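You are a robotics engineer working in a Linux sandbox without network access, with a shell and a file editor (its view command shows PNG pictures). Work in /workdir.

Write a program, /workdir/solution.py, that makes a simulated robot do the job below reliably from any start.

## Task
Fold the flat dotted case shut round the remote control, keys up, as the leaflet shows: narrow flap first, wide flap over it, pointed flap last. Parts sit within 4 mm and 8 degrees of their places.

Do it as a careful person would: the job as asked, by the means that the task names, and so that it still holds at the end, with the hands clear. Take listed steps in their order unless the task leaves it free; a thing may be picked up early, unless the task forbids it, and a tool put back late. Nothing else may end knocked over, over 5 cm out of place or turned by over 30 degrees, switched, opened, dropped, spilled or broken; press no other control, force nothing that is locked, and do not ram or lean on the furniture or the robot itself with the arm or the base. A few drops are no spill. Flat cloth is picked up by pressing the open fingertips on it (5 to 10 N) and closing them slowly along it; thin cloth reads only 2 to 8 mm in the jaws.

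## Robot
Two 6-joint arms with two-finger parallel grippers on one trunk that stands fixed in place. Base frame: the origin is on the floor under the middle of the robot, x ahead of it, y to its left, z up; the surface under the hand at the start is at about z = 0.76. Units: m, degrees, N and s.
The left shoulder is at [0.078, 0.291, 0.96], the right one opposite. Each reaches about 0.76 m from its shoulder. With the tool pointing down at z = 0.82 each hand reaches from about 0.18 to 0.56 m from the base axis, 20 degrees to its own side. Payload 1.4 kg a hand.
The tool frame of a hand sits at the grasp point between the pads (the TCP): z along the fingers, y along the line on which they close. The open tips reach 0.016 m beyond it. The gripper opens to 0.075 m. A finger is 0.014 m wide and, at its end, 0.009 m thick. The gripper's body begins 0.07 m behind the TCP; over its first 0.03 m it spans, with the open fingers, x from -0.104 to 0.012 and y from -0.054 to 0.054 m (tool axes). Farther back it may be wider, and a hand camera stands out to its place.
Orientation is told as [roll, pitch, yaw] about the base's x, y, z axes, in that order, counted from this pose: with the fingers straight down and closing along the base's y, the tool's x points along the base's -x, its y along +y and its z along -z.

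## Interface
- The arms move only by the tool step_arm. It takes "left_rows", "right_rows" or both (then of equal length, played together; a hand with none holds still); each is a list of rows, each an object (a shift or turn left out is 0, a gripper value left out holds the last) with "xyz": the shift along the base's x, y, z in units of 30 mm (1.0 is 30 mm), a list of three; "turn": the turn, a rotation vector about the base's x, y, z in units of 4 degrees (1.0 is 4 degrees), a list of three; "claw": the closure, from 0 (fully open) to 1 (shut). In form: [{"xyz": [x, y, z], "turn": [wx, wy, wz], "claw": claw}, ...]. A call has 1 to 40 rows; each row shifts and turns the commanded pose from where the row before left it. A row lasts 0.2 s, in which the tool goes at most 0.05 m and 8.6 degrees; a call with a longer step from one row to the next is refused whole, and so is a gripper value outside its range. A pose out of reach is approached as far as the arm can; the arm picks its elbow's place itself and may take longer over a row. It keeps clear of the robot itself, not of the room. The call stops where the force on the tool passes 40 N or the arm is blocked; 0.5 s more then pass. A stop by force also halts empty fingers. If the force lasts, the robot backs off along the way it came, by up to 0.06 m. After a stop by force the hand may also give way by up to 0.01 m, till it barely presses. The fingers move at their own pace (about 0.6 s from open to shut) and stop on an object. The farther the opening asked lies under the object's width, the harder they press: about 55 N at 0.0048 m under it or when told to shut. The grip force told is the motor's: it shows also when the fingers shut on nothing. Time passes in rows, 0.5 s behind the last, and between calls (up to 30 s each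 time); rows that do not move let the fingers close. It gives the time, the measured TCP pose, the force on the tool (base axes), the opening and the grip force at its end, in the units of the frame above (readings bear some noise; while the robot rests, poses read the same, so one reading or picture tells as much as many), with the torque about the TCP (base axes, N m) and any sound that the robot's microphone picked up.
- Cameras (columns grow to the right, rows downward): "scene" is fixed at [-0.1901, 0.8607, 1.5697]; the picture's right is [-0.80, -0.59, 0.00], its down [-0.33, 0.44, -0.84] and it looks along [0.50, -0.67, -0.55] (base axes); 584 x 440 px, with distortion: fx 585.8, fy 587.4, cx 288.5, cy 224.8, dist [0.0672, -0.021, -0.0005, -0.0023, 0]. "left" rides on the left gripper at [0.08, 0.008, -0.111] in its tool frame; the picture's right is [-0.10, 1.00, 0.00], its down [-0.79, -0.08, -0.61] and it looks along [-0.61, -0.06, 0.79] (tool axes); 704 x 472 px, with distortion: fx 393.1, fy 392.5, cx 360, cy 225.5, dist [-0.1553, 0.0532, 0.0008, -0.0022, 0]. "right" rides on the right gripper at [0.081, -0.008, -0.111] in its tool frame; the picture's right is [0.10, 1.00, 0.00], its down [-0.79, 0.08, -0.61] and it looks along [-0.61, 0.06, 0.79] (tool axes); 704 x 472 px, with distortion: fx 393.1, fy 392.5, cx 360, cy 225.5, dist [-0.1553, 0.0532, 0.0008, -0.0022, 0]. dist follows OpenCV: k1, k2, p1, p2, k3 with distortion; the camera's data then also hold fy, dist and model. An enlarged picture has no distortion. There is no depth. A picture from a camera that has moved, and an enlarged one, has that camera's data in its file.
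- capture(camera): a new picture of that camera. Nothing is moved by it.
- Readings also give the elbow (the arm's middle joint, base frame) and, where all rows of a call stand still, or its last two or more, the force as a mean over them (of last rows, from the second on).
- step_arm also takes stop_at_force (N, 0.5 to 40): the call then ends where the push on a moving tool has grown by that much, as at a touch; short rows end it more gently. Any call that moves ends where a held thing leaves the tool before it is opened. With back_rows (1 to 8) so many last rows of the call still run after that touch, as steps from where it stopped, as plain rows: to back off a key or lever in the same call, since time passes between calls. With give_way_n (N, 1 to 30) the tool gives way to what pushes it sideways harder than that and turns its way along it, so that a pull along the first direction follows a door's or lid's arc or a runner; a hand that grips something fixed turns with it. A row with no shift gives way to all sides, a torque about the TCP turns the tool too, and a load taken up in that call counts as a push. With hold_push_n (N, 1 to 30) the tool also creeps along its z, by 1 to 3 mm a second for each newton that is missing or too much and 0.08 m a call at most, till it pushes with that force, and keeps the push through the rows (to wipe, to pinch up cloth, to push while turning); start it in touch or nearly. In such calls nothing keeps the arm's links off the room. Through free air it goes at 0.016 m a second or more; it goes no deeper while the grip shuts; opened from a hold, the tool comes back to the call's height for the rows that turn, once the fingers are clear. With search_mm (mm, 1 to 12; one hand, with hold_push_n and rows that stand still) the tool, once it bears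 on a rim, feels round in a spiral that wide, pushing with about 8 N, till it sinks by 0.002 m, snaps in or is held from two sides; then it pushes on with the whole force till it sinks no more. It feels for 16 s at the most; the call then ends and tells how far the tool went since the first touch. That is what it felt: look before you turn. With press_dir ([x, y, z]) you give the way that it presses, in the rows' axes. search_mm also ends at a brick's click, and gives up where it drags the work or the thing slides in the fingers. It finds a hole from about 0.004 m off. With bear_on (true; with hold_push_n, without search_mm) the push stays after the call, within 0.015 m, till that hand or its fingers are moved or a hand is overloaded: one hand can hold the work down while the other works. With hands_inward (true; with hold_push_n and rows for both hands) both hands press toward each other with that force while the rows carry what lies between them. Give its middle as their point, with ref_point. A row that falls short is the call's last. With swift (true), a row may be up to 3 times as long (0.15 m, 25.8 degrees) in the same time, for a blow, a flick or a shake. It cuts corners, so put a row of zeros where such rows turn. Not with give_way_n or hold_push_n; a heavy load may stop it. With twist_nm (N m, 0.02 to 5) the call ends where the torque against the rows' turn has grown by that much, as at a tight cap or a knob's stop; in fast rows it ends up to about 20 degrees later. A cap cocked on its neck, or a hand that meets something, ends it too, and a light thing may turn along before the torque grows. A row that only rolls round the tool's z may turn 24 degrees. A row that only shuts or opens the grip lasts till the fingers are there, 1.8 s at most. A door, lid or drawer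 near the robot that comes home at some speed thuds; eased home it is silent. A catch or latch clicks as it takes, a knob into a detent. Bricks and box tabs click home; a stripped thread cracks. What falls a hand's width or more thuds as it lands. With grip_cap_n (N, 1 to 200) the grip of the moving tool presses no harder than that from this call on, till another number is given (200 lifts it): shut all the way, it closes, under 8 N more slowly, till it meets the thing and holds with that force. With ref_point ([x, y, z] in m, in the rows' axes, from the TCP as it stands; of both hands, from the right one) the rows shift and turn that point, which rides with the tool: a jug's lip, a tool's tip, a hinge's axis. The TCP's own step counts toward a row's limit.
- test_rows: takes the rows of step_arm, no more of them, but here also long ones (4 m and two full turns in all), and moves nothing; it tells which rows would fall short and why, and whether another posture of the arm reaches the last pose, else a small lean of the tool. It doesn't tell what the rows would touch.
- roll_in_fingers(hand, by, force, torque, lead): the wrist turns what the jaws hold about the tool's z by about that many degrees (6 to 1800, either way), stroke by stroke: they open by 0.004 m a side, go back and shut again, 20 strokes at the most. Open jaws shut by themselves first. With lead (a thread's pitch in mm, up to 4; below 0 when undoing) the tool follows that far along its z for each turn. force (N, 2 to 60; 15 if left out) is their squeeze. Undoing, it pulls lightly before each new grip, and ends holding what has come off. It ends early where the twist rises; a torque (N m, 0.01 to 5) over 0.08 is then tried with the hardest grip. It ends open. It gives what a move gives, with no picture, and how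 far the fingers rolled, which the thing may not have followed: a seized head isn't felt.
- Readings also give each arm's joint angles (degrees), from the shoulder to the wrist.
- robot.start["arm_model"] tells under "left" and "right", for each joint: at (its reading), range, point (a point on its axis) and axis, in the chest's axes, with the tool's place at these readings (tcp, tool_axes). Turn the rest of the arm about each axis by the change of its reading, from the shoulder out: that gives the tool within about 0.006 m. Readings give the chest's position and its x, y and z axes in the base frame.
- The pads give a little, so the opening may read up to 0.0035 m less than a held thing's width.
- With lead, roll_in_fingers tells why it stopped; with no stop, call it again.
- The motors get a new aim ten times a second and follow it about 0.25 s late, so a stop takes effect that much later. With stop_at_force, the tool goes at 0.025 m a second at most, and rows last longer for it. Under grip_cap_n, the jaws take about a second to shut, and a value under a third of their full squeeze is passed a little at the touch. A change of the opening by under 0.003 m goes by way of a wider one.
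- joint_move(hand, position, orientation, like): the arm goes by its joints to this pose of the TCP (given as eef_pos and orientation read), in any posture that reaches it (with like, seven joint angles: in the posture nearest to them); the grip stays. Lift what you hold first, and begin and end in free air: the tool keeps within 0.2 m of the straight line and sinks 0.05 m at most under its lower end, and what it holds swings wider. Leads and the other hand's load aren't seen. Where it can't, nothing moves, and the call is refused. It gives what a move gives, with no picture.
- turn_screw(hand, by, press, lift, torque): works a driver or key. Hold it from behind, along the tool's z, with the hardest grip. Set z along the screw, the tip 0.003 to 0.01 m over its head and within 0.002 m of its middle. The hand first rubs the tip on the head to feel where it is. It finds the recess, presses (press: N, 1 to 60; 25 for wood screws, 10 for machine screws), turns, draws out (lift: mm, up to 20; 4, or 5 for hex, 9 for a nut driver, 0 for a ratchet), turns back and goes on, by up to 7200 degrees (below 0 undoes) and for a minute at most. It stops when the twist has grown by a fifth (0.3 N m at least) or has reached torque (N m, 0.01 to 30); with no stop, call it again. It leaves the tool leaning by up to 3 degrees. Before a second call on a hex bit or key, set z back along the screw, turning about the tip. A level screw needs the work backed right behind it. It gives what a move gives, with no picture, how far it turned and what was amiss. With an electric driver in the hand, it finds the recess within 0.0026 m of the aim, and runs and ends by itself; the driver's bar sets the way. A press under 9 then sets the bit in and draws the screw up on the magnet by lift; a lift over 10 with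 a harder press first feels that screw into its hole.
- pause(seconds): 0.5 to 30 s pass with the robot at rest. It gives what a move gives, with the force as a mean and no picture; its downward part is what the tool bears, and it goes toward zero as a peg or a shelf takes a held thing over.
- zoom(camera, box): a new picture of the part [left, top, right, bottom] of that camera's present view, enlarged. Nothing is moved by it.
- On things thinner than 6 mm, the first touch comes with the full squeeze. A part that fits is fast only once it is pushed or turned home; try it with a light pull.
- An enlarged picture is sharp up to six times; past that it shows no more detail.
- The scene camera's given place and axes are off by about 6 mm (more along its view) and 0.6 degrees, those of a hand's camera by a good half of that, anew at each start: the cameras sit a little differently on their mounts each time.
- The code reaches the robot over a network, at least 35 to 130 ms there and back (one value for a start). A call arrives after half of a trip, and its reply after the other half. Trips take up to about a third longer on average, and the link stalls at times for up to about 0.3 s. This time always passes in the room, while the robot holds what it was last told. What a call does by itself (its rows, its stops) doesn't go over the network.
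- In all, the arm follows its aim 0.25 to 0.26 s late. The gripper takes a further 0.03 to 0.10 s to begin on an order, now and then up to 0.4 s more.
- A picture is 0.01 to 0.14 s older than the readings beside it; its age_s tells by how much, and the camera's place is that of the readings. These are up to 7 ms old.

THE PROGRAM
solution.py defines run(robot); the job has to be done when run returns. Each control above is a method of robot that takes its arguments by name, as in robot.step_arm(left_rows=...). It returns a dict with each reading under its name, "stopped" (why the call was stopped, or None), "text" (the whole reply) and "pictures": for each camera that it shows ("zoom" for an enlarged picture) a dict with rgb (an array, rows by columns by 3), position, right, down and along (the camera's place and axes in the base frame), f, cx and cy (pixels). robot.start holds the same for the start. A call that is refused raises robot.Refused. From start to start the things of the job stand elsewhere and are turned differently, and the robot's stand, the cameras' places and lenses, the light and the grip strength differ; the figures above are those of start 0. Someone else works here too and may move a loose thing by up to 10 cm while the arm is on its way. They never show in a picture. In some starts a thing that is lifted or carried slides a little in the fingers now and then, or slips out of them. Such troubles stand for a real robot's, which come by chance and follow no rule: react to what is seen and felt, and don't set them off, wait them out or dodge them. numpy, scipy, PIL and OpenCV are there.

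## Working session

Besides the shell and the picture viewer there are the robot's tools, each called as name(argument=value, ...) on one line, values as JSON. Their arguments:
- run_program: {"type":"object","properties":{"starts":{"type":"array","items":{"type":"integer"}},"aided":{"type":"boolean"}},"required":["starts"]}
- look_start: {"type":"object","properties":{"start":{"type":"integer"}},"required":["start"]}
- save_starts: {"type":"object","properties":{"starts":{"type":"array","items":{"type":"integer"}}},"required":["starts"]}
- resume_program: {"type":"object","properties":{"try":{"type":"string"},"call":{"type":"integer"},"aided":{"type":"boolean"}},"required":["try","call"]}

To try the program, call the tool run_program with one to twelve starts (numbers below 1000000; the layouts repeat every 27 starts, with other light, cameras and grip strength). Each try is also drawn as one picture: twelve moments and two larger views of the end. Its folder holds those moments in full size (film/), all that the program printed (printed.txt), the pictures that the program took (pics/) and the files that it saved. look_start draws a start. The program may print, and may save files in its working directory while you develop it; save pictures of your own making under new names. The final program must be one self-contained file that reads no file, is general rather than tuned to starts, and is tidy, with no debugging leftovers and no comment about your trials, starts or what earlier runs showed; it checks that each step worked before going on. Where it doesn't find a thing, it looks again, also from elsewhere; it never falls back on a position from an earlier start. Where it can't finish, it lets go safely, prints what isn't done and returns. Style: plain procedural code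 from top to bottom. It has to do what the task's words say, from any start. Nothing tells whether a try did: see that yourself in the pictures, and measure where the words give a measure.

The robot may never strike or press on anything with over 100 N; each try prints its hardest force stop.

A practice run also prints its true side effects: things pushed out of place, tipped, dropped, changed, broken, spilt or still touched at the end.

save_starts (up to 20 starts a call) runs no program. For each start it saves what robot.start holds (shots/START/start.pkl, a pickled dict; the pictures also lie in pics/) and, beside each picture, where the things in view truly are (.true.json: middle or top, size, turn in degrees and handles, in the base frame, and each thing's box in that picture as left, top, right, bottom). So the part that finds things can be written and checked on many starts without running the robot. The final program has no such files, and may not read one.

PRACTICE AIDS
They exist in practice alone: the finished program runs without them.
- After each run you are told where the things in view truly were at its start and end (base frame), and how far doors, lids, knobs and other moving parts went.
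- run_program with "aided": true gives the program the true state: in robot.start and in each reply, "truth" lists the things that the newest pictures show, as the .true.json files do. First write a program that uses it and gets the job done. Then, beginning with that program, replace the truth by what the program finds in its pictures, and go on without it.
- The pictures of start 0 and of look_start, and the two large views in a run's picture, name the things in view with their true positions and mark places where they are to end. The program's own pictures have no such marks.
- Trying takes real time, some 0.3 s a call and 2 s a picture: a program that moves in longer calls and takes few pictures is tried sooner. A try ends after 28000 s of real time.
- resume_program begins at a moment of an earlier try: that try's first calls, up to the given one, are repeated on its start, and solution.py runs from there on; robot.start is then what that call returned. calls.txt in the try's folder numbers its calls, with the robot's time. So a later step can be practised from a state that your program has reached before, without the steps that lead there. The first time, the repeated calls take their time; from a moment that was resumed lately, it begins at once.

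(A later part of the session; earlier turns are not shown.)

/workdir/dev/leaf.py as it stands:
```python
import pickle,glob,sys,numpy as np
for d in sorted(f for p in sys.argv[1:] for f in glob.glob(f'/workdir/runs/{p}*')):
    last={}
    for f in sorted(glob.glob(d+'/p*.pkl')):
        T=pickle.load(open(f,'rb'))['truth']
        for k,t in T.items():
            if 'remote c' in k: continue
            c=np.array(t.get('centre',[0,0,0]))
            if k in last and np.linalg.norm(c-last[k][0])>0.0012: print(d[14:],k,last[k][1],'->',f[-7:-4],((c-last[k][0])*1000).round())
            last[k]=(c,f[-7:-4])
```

```bash
cd /workdir; dev/S 042; python3 dev/near.py 042; python3 dev/leaf.py 042; grep leaflet runs/042*/log.txt
```

```text
042_start123 #290 955s ?r choos drag CR:-3,3,4,-1 CR:-2,1,4,-1 pNF:8/66 cNF:49/60 pWF:-0/68 cWF:72/17 pWS:87/20 pNS:87/60 pNF:87/97 pWF:92/89 sq:90/94/91/89 pSE:68 pSE:91 pPF:0/71 cPF:60/38 pHE:91/39 pPF:91/90
   END T 90 94 91 90 90 91 90 c 411,65,762,-143,t0 r -2,1,4,0,t0 | E 88 94 88 90 91 89 91 c 409,56,216 r -1.9,0.2,3.1,-0.9
042_start124 #325 960s ?r rake choos drag CR:1,-2,4,0 pNF:10/64 cNF:46/60 pWF:-0/72 cWF:67/21 pWS:86/21 pNS:81/61 pNS:82/61 pNS:87/61 pNF:88/94 pWF:89/90 sq:89/94/90/90 pSE:61 pSE:91 pPF:14/58 cPF:53/56 pHE:91/56 pPF:90/90
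   END T 89 95 90 90 91 90 90 c 377,-16,762,55,t0 r 2,1,4,0,t0 | E 89 93 91 89 89 89 90 c 379,-12,415 r 2.2,-0.1,3.0,0.2
042_start125 #294 984s rake rake choos drag ?r CR:-2,-1,4,0 pNF:8/65 cNF:54/56 pWF:21/54 cWF:71/17 pWS:85/21 pNS:83/56 pNS:89/56 pNF:89/95 pWF:90/90 sq:90/94/90/90 pSE:54 pSE:91 pPF:2/72 cPF:57/51 pHE:90/51 pPF:91/90
   END T 90 94 90 90 91 91 90 c 388,-108,762,42,t0 r -2,-1,4,1,t0 | E 91 92 90 90 90 91 90 c 374,-102,44 r -1.7,-0.8,3.0,0.5
042_start126 #322 973s choos drag drag CR:-1,1,4,1 pNF:5/71 cNF:54/54 pWF:0/75 cWF:75/12 pWS:84/17 pNS:91/54 pNF:91/92 pWF:89/90 sq:91/92/89/90 pSE:32 pSE:62 pSE:91 pPF:0/74 cPF:54/55 pHE:91/55 pPF:91/89
   END T 91 92 90 91 90 91 89 c 425,43,762,-147,t0 r 0,0,4,1,t0 | E 91 91 87 92 90 91 88 c 426,35,212 r -0.9,1.1,3.2,0.1
042_start127 #364 1133s ?l choos drag [#58 ! stopped in row 7 (right hand): the held thing left the tool; the commanded pose is now the measured one ] CR:1,-15,4,0 CR:2,1,4,0 pNF:0/61 cNF:52/55 pWF:-0/55 pWF:0/76 cWF:67/20 pWS:83/20 pWS:83/20 pWS:83/20 pWS:84/20 pNS:83/56 pNS:89/56 pNF:89/86 pWF:90/90 sq:90/90/90/90 pSE:69 pSE:91 pPF:0/74 cPF:60/49 pHE:91/49 pPF:91/90
   END T 90 91 90 90 91 91 90 c 434,40,762,-138,t0 r 3,2,4,-1,t0 | E 90 88 87 91 91 91 89 c 425,35,221 r 1.5,1.9,3.0,-0.1
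042_start128 #283 832s ?r choos drag CR:2,-1,4,1 pNF:13/62 cNF:50/58 pWF:8/66 cWF:78/10 pWS:87/10 pNS:85/59 pNF:85/92 pWF:103/76 sq:92/92/91/90 pSE:70 pSE:91 pPF:7/69 cPF:52/48 pHE:91/48 pPF:91/90
   END T 92 92 91 90 91 91 90 c 411,55,762,133,t0 r 1,0,4,1,t0 | E 91 90 91 89 90 91 89 c 405,49,132 r 0.7,-0.5,3.1,0.3
042_start123 L15 leaf: 7@49:glide/glide | tall: 24@3:go_to/swing | low:  |
042_start124 L16 leaf: 24@51:glide/glide 24@52:w/drag | tall:  | low:  |
042_start125 L17 leaf: 12@253:glide/glide 12@254:settle/nudge | tall:  | low:  |
042_start126 L18 leaf: 12@216:glide/glide 12@217:settle/nudge | tall:  | low:  |
042_start127 L19 leaf: 15@117:glide/glide 15@118:settle/nudge | tall:  | low:  |
042_start128 L20 leaf:  | tall:  | low:  |
runs/042_start123/log.txt:#23 leaflet r True  [-1.4234 -6.6353  0.0394]
runs/042_start124/log.txt:#28 leaflet l True  [1.3738 2.9081 0.1841]
runs/042_start125/log.txt:#25 leaflet r True  [3.3323 0.9487 0.2489]
runs/042_start126/log.txt:#25 leaflet r True  [  8.0933 -15.3738   0.1411]
runs/042_start127/log.txt:#25 leaflet r False  [0. 0. 0.]
runs/042_start127/log.txt:#31 leaflet l True  [-2.3429 -2.3719 -0.0938]
runs/042_start128/log.txt:#28 leaflet r True  [ 1.7838 -0.7317 -0.6459]
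```

```bash
cd /workdir; ls; ls src dev; wc -l src/*.py; cat dev/build.py; cat dev/wrapper.py
```

```text
dev
pics
runs
shots
solution.py
src
start0
dev:
C
L
S
__pycache__
all.py
build.py
cmd2.py
cmd3.py
cmd4.py
cmd_.py
data.py
ed.py
exp.py
fits.pkl
found.pkl
hook.py
inhand.py
jumps.py
layouts.pkl
ld.py
leaf.py
lib.py
mont.py
multi.py
near.py
places.py
plot.py
pushes.py
regress.py
remfit.py
show.py
src_backup_033
src_backup_036
src_backup_037
src_backup_040
src_backup_041
state.pkl
state2.pkl
state3.pkl
state4.pkl
t1.py
t10.py
t11.py
t12.py
t13.py
t14.py
t15.py
t16.py
t17.py
t18.py
t2.py
t3.py
t4.py
t5.py
t6.py
t7.py
t8.py
t9.py
table.py
taken.py
top.py
views.py
vis.py
why.py
wrapper.py

src:
p1_model.py
p2_vision.py
p3_motion.py
p4_plan.py
p5_steps.py
p6_main.py
  265 src/p1_model.py
  394 src/p2_vision.py
  136 src/p3_motion.py
  393 src/p4_plan.py
  424 src/p5_steps.py
  214 src/p6_main.py
 1826 total
import glob
def source(): return ''.join(open(f).read() for f in sorted(glob.glob('/workdir/src/p*.py')))
def load(g): exec(compile(source(),'/workdir/dev/all.py','exec'),g); open('/workdir/dev/all.py','w').write(source())
if __name__=='__main__': open('/workdir/solution.py','w').write(source())
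import sys; sys.path.insert(0,'/workdir/dev')
import build,hook,traceback; build.load(globals())
real_run=run
def run(robot):
    spy=hook.install(globals(),robot,['look_at_remote','rake','drag','carry_remote','push','carry','squeeze','choose_place']); spy.verbose=1
    try:
        real_run(spy)
    except Exception: spy.log(traceback.format_exc())
    spy.save()
```

```bash
cd /workdir; cat src/p1_model.py src/p6_main.py
```

```text
"""Fold the flat dotted case shut round the remote control.

The case, the remote and the leaflet are modelled as solids and fitted to the edges in the pictures. The same fit
learns how far the arms and cameras are off. Every fold is planned from the fitted state and looked at afterwards.
Lengths are in metres and angles in degrees.
"""
from itertools import product
from types import SimpleNamespace

import cv2
import numpy as np
from numpy.linalg import norm
from scipy.spatial import ConvexHull
from scipy.spatial.transform import Rotation

st = SimpleNamespace()


class Trouble(Exception):
    pass


# ---------------------------------------------------------------- geometry

X, Y, UP = np.eye(3)
DOWNWARD = np.diag([-1.0, 1.0, -1.0])
TABLE_Z = 0.76
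WORK_FAR, WORK_RIGHT, WORK_CORNER = 0.78, -0.47, 0.98


def spin(vector):
    return cv2.Rodrigues(np.radians(np.asarray(vector, float)))[0]


def spin_between(start, end):
    return np.degrees(Rotation.from_matrix(end @ start.T).as_rotvec())


def euler(angles):
    return spin(UP * angles[2]) @ spin(Y * angles[1]) @ spin(X * angles[0])


def wrap(degrees):
    return (degrees + 180) % 360 - 180


def heading(vector):
    return np.degrees(np.arctan2(vector[1], vector[0]))


def ray_at(level, degrees):
    return level * np.cos(np.radians(degrees)) + UP * np.sin(np.radians(degrees))


# ---------------------------------------------------------------- the arms

SIDE = {"left": 1, "right": -1}
JOINT_LOW = np.array([-148, -88, 22, -88, 2, -118.0])
JOINT_HIGH = np.array([173, 118, 175, 88, 178, 118.0])
JOINT_AT = np.array([[0.06, 0, 0.919], [0.08, 0, 0.96], [0.08, 0, 1.224], [0.02, 0, 1.469], [0.02, 0, 1.543],
                     [0.02, 0, 1.543]])
JOINT_PLAY = np.array([0.22, 0.75, 0.42, 0.3, 0.25, 0.3])
TIP = 0.016
MAX_OPENING = 0.075


def chain(hand, q):
    """Tool position and axes, and each joint's point and axis."""
    s = SIDE[hand]
    R, shift, points, axes = np.eye(3), np.zeros(3), [], []
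    for at, axis, turn in zip(JOINT_AT + Y * 0.3 * s, (-s * UP, Y, Y, Y, -s * X, Y), q):
        points.append(R @ at + shift)
        axes.append(R @ axis)
        R = R @ spin(axis * turn)
        shift = points[-1] - R @ at
    return R @ [0.064, 0.1337 * s, 1.543] + shift, R @ spin(X * 90 * s), np.array(points), np.array(axes)


def forward(hand, q):
    return chain(hand, q)[:2]


def inverse(hand, p, R):
    s = SIDE[hand]
    wrist = p - R @ [0.044, 0, 0.1663] - [0.06, 0.3 * s, 0.96]
    azimuth = np.arctan2(wrist[1], wrist[0])
    out = np.array([np.cos(azimuth), np.sin(azimuth), 0])
    pitch = np.arctan2(R[:, 2] @ out, R[2, 2]) % (2 * np.pi)
    r, h = wrist @ out - 0.02 - 0.074 * np.sin(pitch), wrist[2] - 0.074 * np.cos(pitch)
    upper, fore = 0.264, 0.25224
    cosine = (r * r + h * h - upper ** 2 - fore ** 2) / (2 * upper * fore)
    if abs(cosine) > 1:
        return None
    shoulder = np.arctan2(r, h) - np.arctan2(fore * np.sqrt(1 - cosine ** 2), upper + fore * cosine)
    elbow = np.arccos(cosine) + np.radians(13.76)
    ahead = np.cos(pitch) * out - np.sin(pitch) * UP
    lean = np.pi / 2 + s * np.arcsin(R[1, 2] * out[0] - R[0, 2] * out[1])
    roll = -s * np.arctan2(ahead @ -R[:, 1], ahead @ R[:, 0])
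    return np.degrees([-s * azimuth, shoulder, elbow, pitch - shoulder - elbow, lean, roll])


def weight_torques(hand, q):
    p, R, points, axes = chain(hand, q)
    masses = [(1.2, (points[1] + points[2]) / 2, 2), (1.0, (points[2] + points[3]) / 2, 3), (0.45, points[3], 4),
              (0.4, points[4], 5), (0.7, p - R @ [0.044, 0, 0.1], 6)]
    lever = lambda at: (at - points)[:, 0] * axes[:, 1] - (at - points)[:, 1] * axes[:, 0]
    return sum(9.81 * mass * (np.arange(6) < carried) * lever(at) for mass, at, carried in masses)


# ---------------------------------------------------------------- what is estimated

CASE, CREASES, REMOTE, LEAFLET, JITTER = (np.arange(*r) for r in ((0, 6), (6, 13), (13, 19), (19, 25), (25, 31)))
MOUNT = {"left": np.arange(31, 37), "right": np.arange(37, 43), "scene": np.arange(43, 49)}
OFFSET = {"left": np.arange(49, 55), "right": np.arange(55, 61)}
SAG = {"left": np.arange(61, 67), "right": np.arange(67, 73)}
POSE_STEP = [1e-4] * 3 + [0.03] * 3
STEP = np.array(POSE_STEP + [0.03] * 7 + POSE_STEP * 6 + [0.03] * 24)
PLANAR = [0, 1, 5]
THINGS = np.r_[CASE, CREASES, REMOTE]


def assume(indices, values, spreads):
    """Forget what was known of these quantities and start from the given values."""
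    st.x[indices] = values
    st.P[indices, :] = st.P[:, indices] = 0
    st.P[indices, indices] = np.square(spreads)


def doubt(indices, spreads):
    st.P[indices, indices] += np.square(spreads)


def spread(indices):
    return np.sqrt(st.P[indices, indices])


def assume_on_table(thing, place, yaw, metres, degrees):
    assume(thing, [place[0], place[1], TABLE_Z, 0, 0, yaw], [metres, metres, 0.0002, 0.1, 0.05, degrees])


def joint_error(hand, q, x):
    return x[OFFSET[hand]] + x[SAG[hand]] * weight_torques(hand, q)


# ---------------------------------------------------------------- the things as solids

TABLE, PINK, RED, BLACK, PAPER = range(5)
(BASE, NARROW_SIDE, NARROW_FLAP, WIDE_SIDE, WIDE_FLAP, SHORT_END, HEAD_END, POINTED_FLAP,
 REMOTE_BODY, LEAFLET_BODY) = range(10)
PANELS = list(range(8))
NAME = ["base", "narrow side", "narrow flap", "wide side", "wide flap", "short end", "head end", "pointed flap"]
SKIN = 0.0014
HINGE_Z = 0.0017
FLOOR = HINGE_Z + SKIN
REMOTE_TOP = 0.016
RED_KEY = np.array([-0.068, -0.012, 0.017])
LENGTH = [0, 0.0234, 0.044, 0.0273, 0.0548, 0.0283, 0.0313, 0.062]
MOST_FOLDED = [108, 106, 108, 106, 92, 92, 100]
HALF_WIDTH = [0, 0.0908, 0.0908, 0.0908, 0.0908, 0.0287, 0.0287, 0.027]
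HINGE = {NARROW_SIDE: (BASE, -90, 0.027), NARROW_FLAP: (NARROW_SIDE, 0, LENGTH[NARROW_SIDE]),
         WIDE_SIDE: (BASE, 90, 0.027), WIDE_FLAP: (WIDE_SIDE, 0, LENGTH[WIDE_SIDE]),
         SHORT_END: (BASE, 180, 0.093), HEAD_END: (BASE, 0, 0.093), POINTED_FLAP: (HEAD_END, 0, LENGTH[HEAD_END])}


def solid(rings, spacing=0.008):
    """The convex hull of some outlines, with points along those outlines."""
    rings = np.array(rings, float)
    points, ways = [], []
    for ring in rings:
        for a, b in zip(ring, np.roll(ring, -1, 0)):
            n = max(1, round(norm(b - a) / spacing))
            points += [a + (b - a) * (i + 0.5) / n for i in range(n)]
            ways += [(b - a) / n] * n
    planes = np.unique(ConvexHull(rings.reshape(-1, 3)).equations.round(6), axis=0)
    return SimpleNamespace(planes=planes, points=np.array(points), ways=np.array(ways))


def sheet(outline):
    return solid([[(a, b, z) for a, b in outline] for z in (-SKIN, SKIN)])


def rectangle(start, end, half):
    return [(start, -half), (end, -half), (end, half), (start, half)]


def remote_ring(inset, z, corner=0.0125):
    middles = np.array([(1, 1, 1), (-1, 1, 1), (-1, -1, 1), (1, -1, 1)]) * [0.0876 - corner, 0.0226 - corner, z]
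    return [middle + spin(UP * (90 * k + t))[:, 0] * (corner - inset)
            for k, middle in enumerate(middles) for t in (0, 30, 60, 90)]


def on_leaflet(across, up):
    return Y * across + ray_at(X, 117) * up


SOLIDS = ([sheet(rectangle(-0.093, 0.093, 0.027))]
          + [sheet(rectangle(0, LENGTH[i], HALF_WIDTH[i])) for i in range(1, 7)]
          + [sheet([(0, -0.027), (0.03, -0.027), (LENGTH[POINTED_FLAP], 0), (0.03, 0.027), (0, 0.027)]),
             solid([remote_ring(*ring) for ring in ((0.0027, 0.0012), (0, 0.005), (0, 0.0127), (0.002, 0.0154))]),
             solid([[Y * -0.21, Y * 0.21, Y * 0.21 + far, Y * -0.21 + far]
                    for far in (on_leaflet(0, 0.297), X * -0.193)], 0.02)])


def crease(panel):
    return CREASES[panel - 1]


def angle(panel):
    return st.x[crease(panel)]


def elevation(panel):
    return 0 if panel == BASE else angle(panel) + elevation(HINGE[panel][0])


def outward(panel):
    parent, turn, _ = HINGE[panel]
    return spin(UP * (st.x[CASE[5]] + turn))[:, 0] if parent == BASE else outward(parent)


def changed(indices, values, x=None):
    x = (st.x if x is None else x).copy()
    x[indices] = values
    return x


def frames(x):
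    """Axes and origin of each solid. A panel's x runs away from its crease and its z out of its inner face.
    The remote's x runs away from its red key; once it lies in the case, its pose is counted from the case's."""
    R = euler(x[CASE[3:]])
    poses = [(R, x[CASE[:3]] + R[:, 2] * HINGE_Z)]
    for panel, (parent, turn, reach) in HINGE.items():
        R, origin = poses[parent]
        R = R @ spin(UP * turn)
        poses.append((R @ spin(-Y * x[crease(panel)]), origin + R[:, 0] * reach))
    return poses + [(euler(pose[3:]), pose[:3]) for pose in (x[REMOTE] + x[CASE] * st.remote_in, x[LEAFLET])]


def placed(poses, owner, local):
    R, origin = np.array([pose[0] for pose in poses]), np.array([pose[1] for pose in poses])
    return np.einsum("nij,nj->ni", R[owner], local) + origin[owner]


def outline_of(parts, x):
    poses = frames(x)
    return np.vstack([SOLIDS[part].points @ poses[part][0].T + poses[part][1] for part in parts])


def cast(eye, rays, poses, parts):
    """What each ray meets first: its colour, its distance and the solid."""
    colour, depth, owner = np.full(len(rays), TABLE), np.full(len(rays), 9.0), np.full(len(rays), -1)
    for part in parts:
        R, origin = poses[part]
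        planes = SOLIDS[part].planes
        slope = rays @ R @ planes[:, :3].T
        t = -(planes[:, :3] @ ((eye - origin) @ R) + planes[:, 3]) / np.where(slope == 0, 1e-9, slope)
        enter = np.where(slope < 0, t, -9)
        near = enter.max(1)
        hit = (near < np.where(slope >= 0, t, 9).min(1)) & (near < depth) & (near > 0)
        inner = planes[enter[hit].argmax(1), 2] > 0.9
        colour[hit] = {REMOTE_BODY: BLACK, LEAFLET_BODY: PAPER}.get(part, np.where(inner, PINK, RED))
        depth[hit], owner[hit] = near[hit], part
    return colour, depth, owner


# ---------------------------------------------------------------- the job

def search_scene():
    """Search the scene camera's picture for the leaflet and the case. True if the leaflet shows."""
    pic = take_picture("scene")
    st.present = [LEAFLET_BODY]
    share = find_on_table(pic, LEAFLET, [LEAFLET_BODY], leaflet_layers(pic), np.arange(90, 271, 3), 0.008)
    st.present = PANELS + [LEAFLET_BODY]
    find_case(pic)
    return share > 0.3


def survey():
    """Find the things, and let each hand learn from several views of the case how far it is off."""
    leaflet_seen = search_scene()
    clear_hands()
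    leaflet_seen = leaflet_seen or search_scene()
    pic = take_picture("scene")
    result = fit(pic, st.present, st.x)
    if result.share > 0.55:
        adopt(result)
    note_free_table(pic)
    for hand in SIDE:
        seen = []
        for distance in (0.33, 0.25, 0.25, 0.3):
            seen.append(look_at_case([hand], distance, seen))
    if not (look_at_leaflet() or leaflet_seen):
        raise Trouble("the leaflet is not to be seen")
    assume_on_table(REMOTE, SEARCH_SPOTS[0], 0, 0.1, 90)
    look_at_remote()


def tries(count, failure):
    yield from range(count)
    raise Trouble(failure)


def bring_remote_in_reach(make_plans=remote_grips):
    for _ in tries(5, "the remote stays out of reach"):
        if REMOTE_BODY not in st.present or best_plan(make_plans()):
            return
        rake()
        find_remote()


def place_case():
    goal = choose_place()
    for _ in tries(7, "the case can't be pulled to where the hands reach all round it"):
        off = norm(st.x[CASE[:2]] - goal[:2]) + abs(wrap(st.x[CASE[5]] - goal[2])) / 500
        if off < 0.012 or off < 0.03 and awkwardness(st.x[CASE[PLANAR]]) < awkwardness(goal) + 0.3:
            return
        drag(goal)


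def lay_remote():
    for attempt in tries(9, "the remote does not get to its place in the case"):
        find_remote()
        apart = st.x[REMOTE] - st.x[CASE]
        off = np.r_[apart[:3] @ euler(st.x[CASE[3:]]) - UP * FLOOR, wrap(apart[5])]
        if norm(off[:2]) < 0.0024 + 0.00015 * attempt and abs(off[2]) < 0.003 and abs(off[3]) < 1.6:
            st.remote_in = True
            assume(REMOTE, [off[0], off[1], FLOOR, 0, 0, off[3]], [0.001, 0.001, 0.0002, 0.1, 0.1, 0.5])
            return
        bring_remote_in_reach(remote_plans)
        carry_remote()


def lead(flap, side_to, leans):
    """Lift the flap if no hand can pinch it yet, else lead it and its side up."""
    if elevation(flap) < 58 or elevation(flap) < 72 and not best_plan(carry_plans(flap, side_to, leans)):
        push(flap, max(74, elevation(flap) + 18), 0.012)
    else:
        carry(flap, side_to, leans)


def raise_halfway(flap):
    """Raise a side by its flap until it can be pushed."""
    side = HINGE[flap][0]
    for _ in tries(7, "the %s does not stay up" % NAME[side]):
        if angle(side) > 38 and elevation(flap) > 88:
            return
        lead(flap, 55, [110, 100])


def stand(panel, aim, enough):
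    for attempt in tries(7, "the %s does not stand" % NAME[panel]):
        if angle(panel) >= enough:
            return
        if angle(panel) < 38:
            push(panel, 60, 0.005, bite=0.004, last=0.007, leans=(5, 10, 0, 15, 25))
        else:
            push(panel, aim + attempt / 2, 0.005, bite=0, leans=(15, 25, 5, 35))


def lay_down(flap, last, avoid=()):
    side = HINGE[flap][0]
    for attempt in tries(5, "the %s does not lie flat" % NAME[flap]):
        stand(side, 85, 78)
        if min(angle(flap) + 92, elevation(flap) + 3) > 176 or elevation(flap) > 178:
            return
        push(flap, min(angle(side), 90) + 90, 0.02 if flap == POINTED_FLAP else 0.012, last=last + 0.0005 * attempt,
             slide=0.007 + 0.003 * (angle(flap) < 40), leans=(0, 10, 20, -10, 30), avoid=avoid)


def open_wide_flap():
    """Raise the wide side by its flap, which stays upright so that the narrow flap can go under it."""
    for _ in tries(7, "the wide side does not rise with its flap open"):
        if angle(WIDE_SIDE) > 55 and angle(WIDE_FLAP) < 26 and 78 < elevation(WIDE_FLAP) < 118:
            return
        side = np.clip(angle(WIDE_SIDE), 80, 88)
        lead(WIDE_FLAP, side, [side + 8, side + 16])


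def stand_sides():
    """Stand both long sides up, the narrow flap leaning in."""
    raise_halfway(NARROW_FLAP)
    open_wide_flap()
    stand(WIDE_SIDE, 85.5, 83)
    raise_halfway(NARROW_FLAP)
    stand(NARROW_SIDE, 85.5, 83)


def shut_narrow_flap():
    """Press the flap down. If its side leans in then, draw the flap back with the fingertips on it."""
    if elevation(NARROW_FLAP) < 165:
        open_wide_flap()
    lay_down(NARROW_FLAP, 0.0, [WIDE_FLAP])
    for _ in range(3):
        if angle(NARROW_SIDE) > 92:
            push(NARROW_FLAP, 185, 0.024, bite=0.003, last=0.003, avoid=[WIDE_FLAP],
                 slide=2 * LENGTH[NARROW_SIDE] * np.radians(angle(NARROW_SIDE) - 88))


def shut_wide_flap():
    lay_down(WIDE_FLAP, 0.001)
    squeeze()
    lay_down(WIDE_FLAP, 0.001)


def look_again(hands, panel):
    doubt(crease(panel), 7)
    look_at_case(hands, panel=panel)


def stand_ends():
    stand(SHORT_END, 93, 85)
    raise_halfway(POINTED_FLAP)
    stand(HEAD_END, 93, 85)
    look_again(SIDE, SHORT_END)
    stand(SHORT_END, 93, 85)


def shut_pointed_flap():
    lay_down(POINTED_FLAP, 0.001)


def check_shut():
    """Look at the case from two sides and go over the folds again if one of them is off."""
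    for _ in tries(3, "a fold is still off"):
        look_again(["left"], SHORT_END)
        look_again(["right"], HEAD_END)
        off = angle(np.array([NARROW_SIDE, WIDE_SIDE, WIDE_FLAP, SHORT_END, HEAD_END, POINTED_FLAP])) - 90
        if abs(off).max() < 6.5:
            return
        if abs(off[:3]).max() >= 6.5:
            shut_wide_flap()
        stand_ends()
        shut_pointed_flap()


def let_go():
    """Put down what a hand holds, open it and lift it clear."""
    for hand in SIDE:
        p, R = tool_now(hand)
        rows = lambda shift: [{"xyz": list(shift / 8 / 0.03)}] * 8
        if st.holding == hand:
            play_rows(hand, rows(UP * (TABLE_Z + TIP - p[2])), stop_at_force=8)
        if st.holding == hand or p[2] < summit(st.x) + TIP:
            set_jaws(hand, opening_now(hand) + 0.014)
            play_rows(hand, rows(-R[:, 2] * 0.03) + rows(UP * 0.05))
            st.arm[hand].command = tool_read(hand)
    st.holding = None
    jostled(st.x, metres=0.01, degrees=5)


def regroup():
    """After a setback, look at the case anew and pull it to a better place if it lies badly."""
    look_at_case(SIDE)
    if not st.remote_in:
        look_at_remote()
    if awkwardness(st.x[CASE[PLANAR]]) > 1.3:
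        place_case()


def carry_out(step):
    for attempt in range(3):
        try:
            if attempt and step is not survey:
                regroup()
            step()
            return True
        except (Trouble, st.robot.Refused, np.linalg.LinAlgError) as setback:
            print("Setback:", setback)
            let_go()
    return False


def run(robot):
    start_up(robot)
    steps = [survey, bring_remote_in_reach, place_case, lay_remote, stand_sides, shut_narrow_flap, shut_wide_flap,
             stand_ends, shut_pointed_flap, check_shut, clear_hands]
    while steps and carry_out(steps[0]):
        steps.pop(0)
    print("Not done: " + ", ".join(step.__name__.replace("_", " ") for step in steps) if steps else "The case is shut.")
```

```bash
cd /workdir; cat src/p5_steps.py
```

```text
# ---------------------------------------------------------------- folding

TIP_MIDDLE = np.array([-0.0013, 0, TIP])
TIP_CORNERS = np.array([(a, b, TIP) for a in (0.0052, -0.0075) for b in (0.0065, -0.0065)])


def tip_pose(point, across, lean, flip, pitch):
    """The fingertips at the point, closing in the upright plane of across and coming in from the elevation lean.
    Flip turns the hand half round, and pitch tilts it about the line on which the fingers close."""
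    z, x = -ray_at(across, lean), flip * np.cross(UP, across)
    R = np.c_[x, np.cross(z, x), z] @ spin(Y * pitch)
    return point - R @ TIP_MIDDLE - z * 0.0062 * abs(np.sin(np.radians(pitch))), R


def grips(most=24):
    return product(SIDE, (1, -1), range(-most, most + 1, 12))


def jostled(after, touched=(), metres=0.004, degrees=2.0):
    """The case has been worked on: expect that state, but it may have shifted and its creases may have given."""
    st.x[CASE], st.x[CREASES] = after[CASE], after[CREASES]
    doubt(CASE[PLANAR], [metres, metres, degrees])
    doubt(CREASES, np.where(st.x[CREASES] < 75, [4, 2, 4, 2, 1, 2, 1], 1))
    doubt(crease(np.array(touched, int)), 9)
    if remote_shows():
        doubt(REMOTE[PLANAR], [0.0005, 0.0005, 0.3])


def reach_through(pose, length, points):
    """How far the points reach through the outer face of a panel."""
    out, _, inward = ((points - pose[1]) @ pose[0]).T
    return ((inward + SKIN) * (out > 0) * (out < length)).max(initial=0)


def push_plans(panel, end, under, bite=0.002, last=0.0, slide=0.0, leans=(10, 0, 20, -10, 30), avoid=()):
    """Ways of turning a panel to the elevation end with the shut fingers, their tips staying under its rim by so much.
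    They go bite deeper than a touch on the way and last deeper at the end, and slide toward the crease meanwhile.
    They lean outward by one of these angles, the first being the best."""
    solids, out, start = frames(st.x), outward(panel), elevation(panel)
    along = np.cross(UP, out)
    after = changed(crease(panel), min(angle(panel) + end - start, 88 if HINGE[panel][0] == BASE else 100))
    top = max(summit(st.x), summit(after))
    stages = np.linspace(start, end, int(abs(end - start) / 10) + 3)
    depths = np.interp(stages, (start, min(start + 15, stages[1]), end), (bite * 0.7 * (start < 20), bite, last))
    flaps = [child for child in HINGE if HINGE[child][0] == panel]
    for turn, lean, pitch in product((1, -1) if panel == POINTED_FLAP else (0, 1, -1), leans, (0, -15, 15, -30, 30)):
        R = spin(along * lean) @ spin(out * pitch) @ spin(UP * (heading(out) + 90 * turn)) @ DOWNWARD
        tips = TIP_CORNERS @ R.T
        front = tips[(tips @ out).argmin()]

        def touch(stage, gap, back=0.0):
            normal = ray_at(out, max(stage, 90 - lean) - 90)
            rim = solids[panel][1] + ray_at(out, stage) * LENGTH[panel] + ray_at(out, stage - 90) * SKIN
            p = rim - ray_at(out, max(stage, 90 - lean)) * (under + back) - front
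            p += along * ((front - tips.mean(0)) @ along)
            p += normal * (gap - ((tips - front) @ normal).min())
            return p + UP * max(0, TABLE_Z + 0.002 - p[2] - tips[:, 2].min()), R

        def drawn_back(pose):
            p = above(pose, top)[0]
            return p + out * (p[2] - pose[0][2]) * np.tan(np.radians(max(lean, 0))), R

        fingers = touch(start, 0.003)[0] + SHUT_FINGERS @ R.T
        brush = sum(reach_through(solids[flap], LENGTH[flap], fingers) for flap in flaps)
        poses = [drawn_back(touch(start, 0.012)), lifted(touch(start, 0.012), 0.004), touch(start, 0.006)]
        poses += map(touch, stages, -depths, np.linspace(0, slide, len(stages)))
        poses += [touch(end, 0.008, slide), drawn_back(touch(end, 0.012, slide))]
        for hand in SIDE:
            yield Plan(hand, poses, 0.0, (abs(pitch) + abs(lean - leans[0])) / 60 + 200 * brush, avoid, after=after)


def push(panel, end, *where, **how):
    plan = approach(lambda: push_plans(panel, end, *where, **how), "fold the " + NAME[panel])
    hand, stages, parent = plan.hand, plan.poses[3:-2], HINGE[panel][0]
    glide(hand, plan.poses[:2], step=0.008)
    settle(hand, plan.poses[2], 0.0018)
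    if (parent != BASE or end < 80) and len(stages) > 4:
        nudge(hand, stages[0])
        glide(hand, stages[1:-2], step=0.004)
        stages = stages[-2:]
    for pose in stages + plan.poses[-3:-1]:
        nudge(hand, pose)
    glide(hand, plan.poses[-1:], step=0.008)
    jostled(plan.after, [panel])
    if parent != BASE:
        doubt(crease(parent), 4)
    look_at_case([hand], panel=panel)


def strokes(side, lean, side_to, lean_to, low=68, high=110):
    """Corners of a path of side angle and flap elevation on which only one of the two creases turns at a time."""
    corners = [(side, lean)]
    while abs(side_to - side) > 2 and len(corners) < 7:
        turn = np.clip(side_to - side, min(low - lean, 0), max(high - lean, 0))
        side, lean = side + turn, lean + turn
        corners.append((side, lean))
        lean = max(low, lean_to - side_to + side)
        corners.append((side, lean))
    return np.array(corners + [(side, lean_to)])


def carry_plans(flap, side_to, leans):
    """Ways of leading a pinched flap so that its side comes to that angle and the flap to one of these elevations."""
    side = HINGE[flap][0]
    out, hinge = outward(flap), frames(st.x)[side][1]

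    def held(a, lean, back=0.0):
        return hinge + ray_at(out, a) * LENGTH[side] + ray_at(out, lean) * (LENGTH[flap] - 0.018 + back)

    for rank, lean_to in enumerate(leans):
        corners = strokes(angle(side), elevation(flap), side_to, lean_to)
        after = changed([crease(side), crease(flap)], [corners[-1, 0], lean_to - corners[-1, 0]])
        top = max(summit(st.x), summit(after))
        stages = [(held(*corners[0], 0.035), corners[0, 1]), (held(*corners[0]), corners[0, 1])]
        stages += [(held(a, lean) + UP * np.interp(a, (40, 70), (0.002, 0)), lean)
                   for start, end in zip(corners, corners[1:])
                   for a, lean in np.linspace(start, end, int(abs(end - start).max() / 10 + 1.9))[1:]]
        stages.append((held(*corners[-1], 0.035), lean_to))
        for hand, flip, pitch in grips():
            poses = [tip_pose(point, out, lean, flip, pitch) for point, lean in stages]
            poses = [above(poses[0], top), *poses, above(poses[-1], top)]
            yield Plan(hand, poses, 0.018, abs(pitch) / 60 + rank / 4, after=after)


def carry(flap, side_to, leans):
    plan = approach(lambda: carry_plans(flap, side_to, leans), "lead the " + NAME[flap])
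    hand = plan.hand
    glide(hand, plan.poses[:3], step=0.008)
    settle(hand, plan.poses[2])
    set_jaws(hand, 0, 10)
    glide(hand, plan.poses[3:-2], step=0.004, turn=3)
    set_jaws(hand, 0.014)
    glide(hand, plan.poses[-2:], step=0.008)
    jostled(plan.after, [HINGE[flap][0], flap])
    look_at_case([hand], panel=HINGE[flap][0])


def squeeze_plans():
    """Ways of straddling the case with the open jaws."""
    across, top = outward(WIDE_SIDE), summit(st.x)
    edges = (outline_of([BASE, NARROW_SIDE, WIDE_SIDE, WIDE_FLAP], st.x) - st.x[CASE[:3]]) @ across
    middle = st.x[CASE[:3]] + across * (edges.min() + edges.max()) / 2 + UP * 0.004
    for (hand, flip, pitch), along in product(grips(), (0, -0.025, 0.025, -0.05, 0.05)):
        pose = tip_pose(middle + outward(HEAD_END) * along, across, 90, flip, pitch)
        if np.ptp(edges) < 0.069:
            yield Plan(hand, [above(pose, top), lifted(pose, 0.03), pose], cost=abs(pitch) / 60 + 6 * abs(along))


def squeeze():
    """Close the jaws round the case, which sets both long sides upright."""
    plan = approach(squeeze_plans, "squeeze the sides")
    hand = plan.hand
    glide(hand, plan.poses[:2], step=0.008)
    settle(hand, plan.poses[1])
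    for height in (0.025, 0.02):
        nudge(hand, lifted(plan.poses[2], height))
    glide(hand, plan.poses[2:], step=0.005)
    for opening in (0.066, 0.0615, 0.0578, MAX_OPENING):
        set_jaws(hand, opening)
    glide(hand, plan.poses[:1], step=0.008)
    jostled(st.x)
    if elevation(WIDE_FLAP) > 165:
        assume(crease(np.array([WIDE_SIDE, WIDE_FLAP])), [90, elevation(WIDE_FLAP) - 90], [1.5, 4])
    for side in (NARROW_SIDE, WIDE_SIDE):
        assume(crease(side), max(angle(side), 90), 2)
    look_at_case([hand])


# ---------------------------------------------------------------- moving the case and the remote

def moved(pose, start, end):
    """The pose carried along with a thing that goes from one place (x, y, yaw) to another."""
    R = spin(UP * (end[2] - start[2]))
    return np.r_[end[:2], 0] + R @ (pose[0] - np.r_[start[:2], 0]), R @ pose[1]


def ways_between(start, end, stops=()):
    """Paths of places (x, y, yaw) that turn either way round, all along or at one spot."""
    least = wrap(end[2] - start[2])
    for turn in [least] + [least - np.sign(least) * 360] * int(abs(least) > 90):
        last = [end[0], end[1], start[2] + turn]
        pivots = [[start, [x, y, start[2]], [x, y, last[2]], last] for x, y, *_ in (start, end, *stops)]
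        for corners in [[start, last]] + pivots:
            steps = [np.linspace(a, b, int(norm(np.subtract(b, a) / [0.03, 0.03, 15]) + 1.9))[1:]
                     for a, b in zip(corners, corners[1:])]
            yield np.vstack([start, *steps])


def length_of(way):
    return norm(np.diff(way, axis=0) / [1, 1, 400], axis=1).sum()


def room_gauge():
    """A function that tells how much room the case has at some places: to other things and the table's edge,
    and to the remote."""
    local = outline_of(PANELS, changed(CASE, 0))[::3]
    base = SOLIDS[BASE].points[::6]
    table = table_top()
    R, foot = frames(st.x)[LEAFLET_BODY]
    behind, aside, _ = ((MAP - foot) @ R).transpose(2, 0, 1)
    remote = map_of([REMOTE_BODY]) * (REMOTE_BODY in st.present)
    things = depth_in(((free_cells() > 0) | (table == 0)) & ((behind > 0) | (abs(aside) > 0.21)))
    edge, beside = depth_in(table), depth_in(remote == 0)

    def room(places):
        def least(image, points):
            turn = np.radians(places[:, 2:])
            x = places[:, :1] + np.cos(turn) * points[:, 0] - np.sin(turn) * points[:, 1]
            y = places[:, 1:2] + np.sin(turn) * points[:, 0] + np.cos(turn) * points[:, 1]
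            return sample(image, np.dstack([y - MAP[0, 0, 1], x - MAP[0, 0, 0]]) / CELL).min(1)
        return np.minimum(least(things, local), least(edge, base)), least(beside, local)

    return room


def drag_plans(way):
    """Ways of pulling the case along that path, or its beginning, by the edges of one of its ends."""
    solids, along = frames(st.x), outward(HEAD_END)
    for end, (hand, flip, pitch) in product((SHORT_END, HEAD_END), grips(36)):
        point = solids[end][1] + ray_at(outward(end), min(angle(end), 60)) * 0.018
        grip = tip_pose(np.r_[point[:2], TABLE_Z], np.cross(UP, along), 90, flip, pitch)
        poses = [above(grip, summit(st.x)), grip]
        if ease(Plan(hand, poses, avoid=[NARROW_SIDE, NARROW_FLAP, WIDE_SIDE, WIDE_FLAP]), solids) < 0.15:
            continue
        for place in way:
            pose = lifted(moved(grip, way[0], place), 0.001)
            if ease(Plan(hand, [pose, above(pose, summit(st.x))]), solids) < 0.15:
                break
            poses.append(pose)
        done = len(poses) - 2
        if done > 1:
            rest = (done < len(way)) * (0.5 + 3 * length_of(way[done - 1:]))
            yield Plan(hand, poses + [above(poses[-1], summit(st.x))], after=changed(CASE[PLANAR], way[done - 1]),
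                       cost=abs(pitch) / 90 + (end == HEAD_END) / 10 + rest)


def best_way(goal, room):
    """The path for the case to that place and what it costs."""
    def cost(way):
        things, remote = room(way)
        return (length_of(way) + 40 * max(0, min(things[0], 0.015) - things.min())
                + 10 * max(0, min(remote[0], 0.01) - remote.min()))

    stops = goal[:2] + np.array(list(product((-0.05, 0, 0.05), (-0.1, -0.05, 0, 0.05))))
    return min(((cost(way), way) for way in ways_between(st.x[CASE[PLANAR]], goal, stops)), key=lambda pair: pair[0])


def drag(goal):
    plan = approach(lambda: drag_plans(best_way(goal, room_gauge())[1]), "pull the case")
    hand = plan.hand
    glide(hand, plan.poses[:1] + [lifted(plan.poses[1], 0.004)], step=0.008)
    settle(hand, lifted(plan.poses[1], 0.004))
    glide(hand, plan.poses[1:2], step=0.003)
    set_jaws(hand, 0, 20)
    if opening_now(hand) > 0.045:
        glide(hand, plan.poses[2:-1], step=0.008, turn=3)
        jostled(plan.after, metres=0.008, degrees=3)
    set_jaws(hand, MAX_OPENING)
    glide(hand, [above(tool_now(hand), summit(st.x))])
    look_at_case([hand])


REMOTE_JAWS = 0.066
REMOTE_LIFT = 0.06
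REMOTE_STOPS = list(product((0.34, 0.42), (-0.22, -0.1, 0.05)))
REMOTE_RIM = SOLIDS[REMOTE_BODY].points[::5]


def remote_grips():
    solids = frames(st.x)
    for hand, flip, pitch in grips(48):
        grip = tip_pose(solids[REMOTE_BODY][1] + UP * 0.003, spin(UP * remote_place()[2])[:, 1], 90, flip, pitch)
        plan = Plan(hand, [lifted(grip, 0.06), grip], REMOTE_JAWS, abs(pitch) / 90)
        if ease(plan, solids) > 0.2:
            yield plan


def remote_plans():
    """Ways of carrying the remote into the case; the wrong way round only where the wrist can't do better."""
    solids, start = frames(st.x), remote_place()
    rise = TABLE_Z + FLOOR + REMOTE_LIFT - solids[REMOTE_BODY][1][2]
    at_hand = list(remote_grips())
    for turned in (0, 180):
        for way in ways_between(start, st.x[CASE[PLANAR]] + [0, 0, turned], REMOTE_STOPS):
            rims = np.vstack([np.r_[x, y, TABLE_Z + REMOTE_LIFT] + REMOTE_RIM @ spin(UP * yaw).T for x, y, yaw in way])
            for grip in at_hand if gap_to([LEAFLET_BODY], solids, rims) > 0.01 else []:
                last = moved(grip.poses[1], start, way[-1])
                if ease(Plan(grip.hand, [lifted(last, rise)]), solids) > 0:
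                    poses = [lifted(moved(grip.poses[1], start, place), rise) for place in way]
                    yield Plan(grip.hand, grip.poses + poses + [lifted(last, rise - REMOTE_LIFT)], REMOTE_JAWS,
                               grip.cost + turned / 120 + length_of(way) / 2, turned=turned, after=way[-1, 2])


def handy_spot():
    """A free spot near the remote that lies well within an arm's reach."""
    solids, spots = frames(st.x), MAP[20:50:2, 25:95:2].reshape(-1, 3)
    free = on_map(depth_in(free_cells()), spots)
    reach = np.min([norm((spots - JOINT_AT[0] - Y * 0.3 * s)[:, :2], axis=1) for s in SIDE.values()], axis=0)
    gaps = np.array([[gap_to(parts, solids, spot[None]) for parts in (PANELS, [LEAFLET_BODY])] for spot in spots])
    crowding = np.maximum(0, [0.06, 0.12, 0.06] - np.c_[gaps, free]).sum(1)
    return spots[(abs(reach - 0.38) + 2 * crowding + 0.4 * norm(spots - solids[REMOTE_BODY][1], axis=1)).argmin()]


def rake_plans(goal):
    """Ways of drawing the remote toward a spot with the shut fingertips on a part of its top that has no keys."""
    axes, middle = frames(st.x)[REMOTE_BODY]
    choices = SIDE, (0.058, -0.074), (0, 30, -30), (0, 15, 30, 40, 50), (0, 45, -45, 90, -90)
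    for hand, u, aside, lean, turn in product(*choices):
        spot = middle + axes @ [u, 0, REMOTE_TOP]
        pull = spin(UP * (heading(goal - middle) + aside))[:, 0] * np.clip(norm(goal - middle), 0.04, 0.1)
        R = euler([0, -lean, heading(spot - JOINT_AT[0] - Y * 0.3 * SIDE[hand])]) @ spin(UP * turn) @ DOWNWARD
        tips = TIP_CORNERS @ R.T
        start = spot - np.r_[tips.mean(0)[:2], tips[:, 2].min()]
        steps = [UP * 0.035, UP * 0.006, -UP * 0.006, pull - UP * 0.006, pull + UP * 0.04]
        cost = lean / 150 + abs(aside) / 100 + 3 * norm(spot - goal)
        yield Plan(hand, [(start + step, R) for step in steps], 0.0, cost, PANELS, after=remote_place() + pull * 0.7)


def rake():
    plan = approach(lambda: rake_plans(handy_spot()), "draw the remote nearer", for_remote=True)
    glide(plan.hand, plan.poses[:2], step=0.008)
    settle(plan.hand, plan.poses[1])
    glide(plan.hand, plan.poses[2:4], step=0.005)
    glide(plan.hand, plan.poses[4:])
    assume_on_table(REMOTE, plan.after, plan.after[2], 0.03, 30)


def holds_remote(hand):
    return 0.04 < opening_now(hand) < 0.05


def carry_remote():
    plan = approach(remote_plans, "pick up the remote", for_remote=True)
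    hand = plan.hand
    glide(hand, plan.poses[:2], step=0.008)
    if tool_now(hand)[0][2] > plan.poses[1][0][2] + 0.008:
        glide(hand, plan.poses[:1])
        return
    settle(hand, plan.poses[1])
    set_jaws(hand, 0, 25)
    st.holding = hand
    p, R = tool_now(hand)
    seat = (st.x[REMOTE[:3]] - p) @ R * [1, 0, 1]
    if holds_remote(hand) and glide(hand, plan.poses[2:-1]) and holds_remote(hand):
        set_remote_down(plan, seat)
    else:
        assume_remote_lies(tool_now(hand)[0], heading(tool_now(hand)[1][:, 0]), 0.03, 20)
    set_jaws(hand, 0.058)
    st.holding = None
    glide(hand, [above(tool_now(hand), summit(st.x))])
    jostled(st.x, metres=0.002, degrees=1)


def set_remote_down(plan, seat):
    """Hold the remote just over the base, see how it lies to the case, and lower it onto its place."""
    hand = plan.hand
    glide(hand, [lifted(plan.poses[-1], 0.016)], step=0.008)
    p, R = tool_now(hand)
    assume(REMOTE, np.r_[p + R @ seat, 0, 0, plan.after], [0.0012, 0.0012, 0.001, 1, 3, 1.5])
    doubt(crease(np.array([NARROW_SIDE, WIDE_SIDE])), 8)
    result = fit(take_picture(hand), PANELS + [REMOTE_BODY], st.x)
    if result.share > 0.6:
        adopt(result)
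    place = st.x[CASE[PLANAR]] + [0, 0, 180 * round((remote_place()[2] - st.x[CASE[5]]) / 180)]
    pose = lifted(moved(tool_now(hand), remote_place(), place), TABLE_Z + FLOOR - st.x[REMOTE[2]])
    glide(hand, [lifted(pose, 0.005)], step=0.003)
    settle(hand, lifted(pose, 0.0025), 0.001)
    assume(REMOTE, [place[0], place[1], TABLE_Z + FLOOR, 0, 0, place[2]], [0.003, 0.003, 0.0005, 0.3, 0.3, 2])


# ---------------------------------------------------------------- choosing where to work

FLAT, BENT = [8, 14, 8, 14, 14, 10, 14], [2, 63, 2, 63, 14, 5, 63]
TRIALS = [(BENT, lambda: carry_plans(POINTED_FLAP, 55, [110, 100])),
          (FLAT, lambda: push_plans(WIDE_FLAP, 74, 0.012)),
          (FLAT, lambda: push_plans(NARROW_FLAP, 74, 0.012)),
          (FLAT, lambda: push_plans(POINTED_FLAP, 74, 0.012)),
          (FLAT, lambda: push_plans(SHORT_END, 94, 0.005)),
          (BENT, lambda: carry_plans(WIDE_FLAP, 80, [88, 96])),
          (BENT, lambda: carry_plans(NARROW_FLAP, 55, [110, 100]))]


def plan_in(state, make_plans):
    known, st.x = st.x, state
    plan = best_plan(make_plans(), cost_a_degree=0)
    st.x = known
    return plan


def awkwardness(place, limit=9):
    """How hard the most demanding moves would be with the case at this place."""
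    state, worst = changed(CASE[PLANAR], place), 0
    for creases, make_plans in TRIALS:
        plan = plan_in(changed(CREASES, creases, state), make_plans)
        if not plan or 1 - plan.worth > limit:
            return 99
        worst = max(worst, 1 - plan.worth)
    plan = None if st.remote_in else plan_in(state, remote_plans)
    if st.remote_in or plan and not plan.turned:
        return worst
    again = plan_in(changed(REMOTE, np.r_[place[:2], TABLE_Z + FLOOR, 0, 0, place[2] + 180], state), remote_plans)
    return worst + (0.3 if again and not again.turned else 3) + 0.3 * (not plan)


def choose_place():
    """A free place to pull the case to, where it lies lengthwise for one arm and crosswise for the other."""
    room, places = room_gauge(), []
    turns = -12, 0, 12, 168, 180, 192
    for x, y, hand, turn in product((0.37, 0.395, 0.42), np.arange(-0.18, 0.19, 0.02), SIDE, turns):
        yaw = heading([x - 0.06, y - 0.3 * SIDE[hand]]) + turn
        places.append([x, y, yaw] - spin(UP * yaw)[:, 0] * 0.05)
    things, remote = room(np.array(places))
    crowding = 30 * np.maximum(0, 0.015 - things) + 20 * np.maximum(0, 0.03 - remote)
    costs = [(crowding[k] + best_way(places[k], room)[0] / 2, k) for k in np.argsort(crowding, kind="stable")
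             if crowding[k] < max(np.sort(crowding)[60], 0.05)]
    best = (9, None)
    for rank, (cost, k) in enumerate(sorted(costs)):
        if cost + 0.65 + max(0, rank - 30) / 30 < best[0]:
            best = min(best, (cost + awkwardness(places[k], best[0] - cost), k), key=lambda pair: pair[0])
    if best[1] is None:
        raise Trouble("there is no free place to work at")
    return places[best[1]]
```

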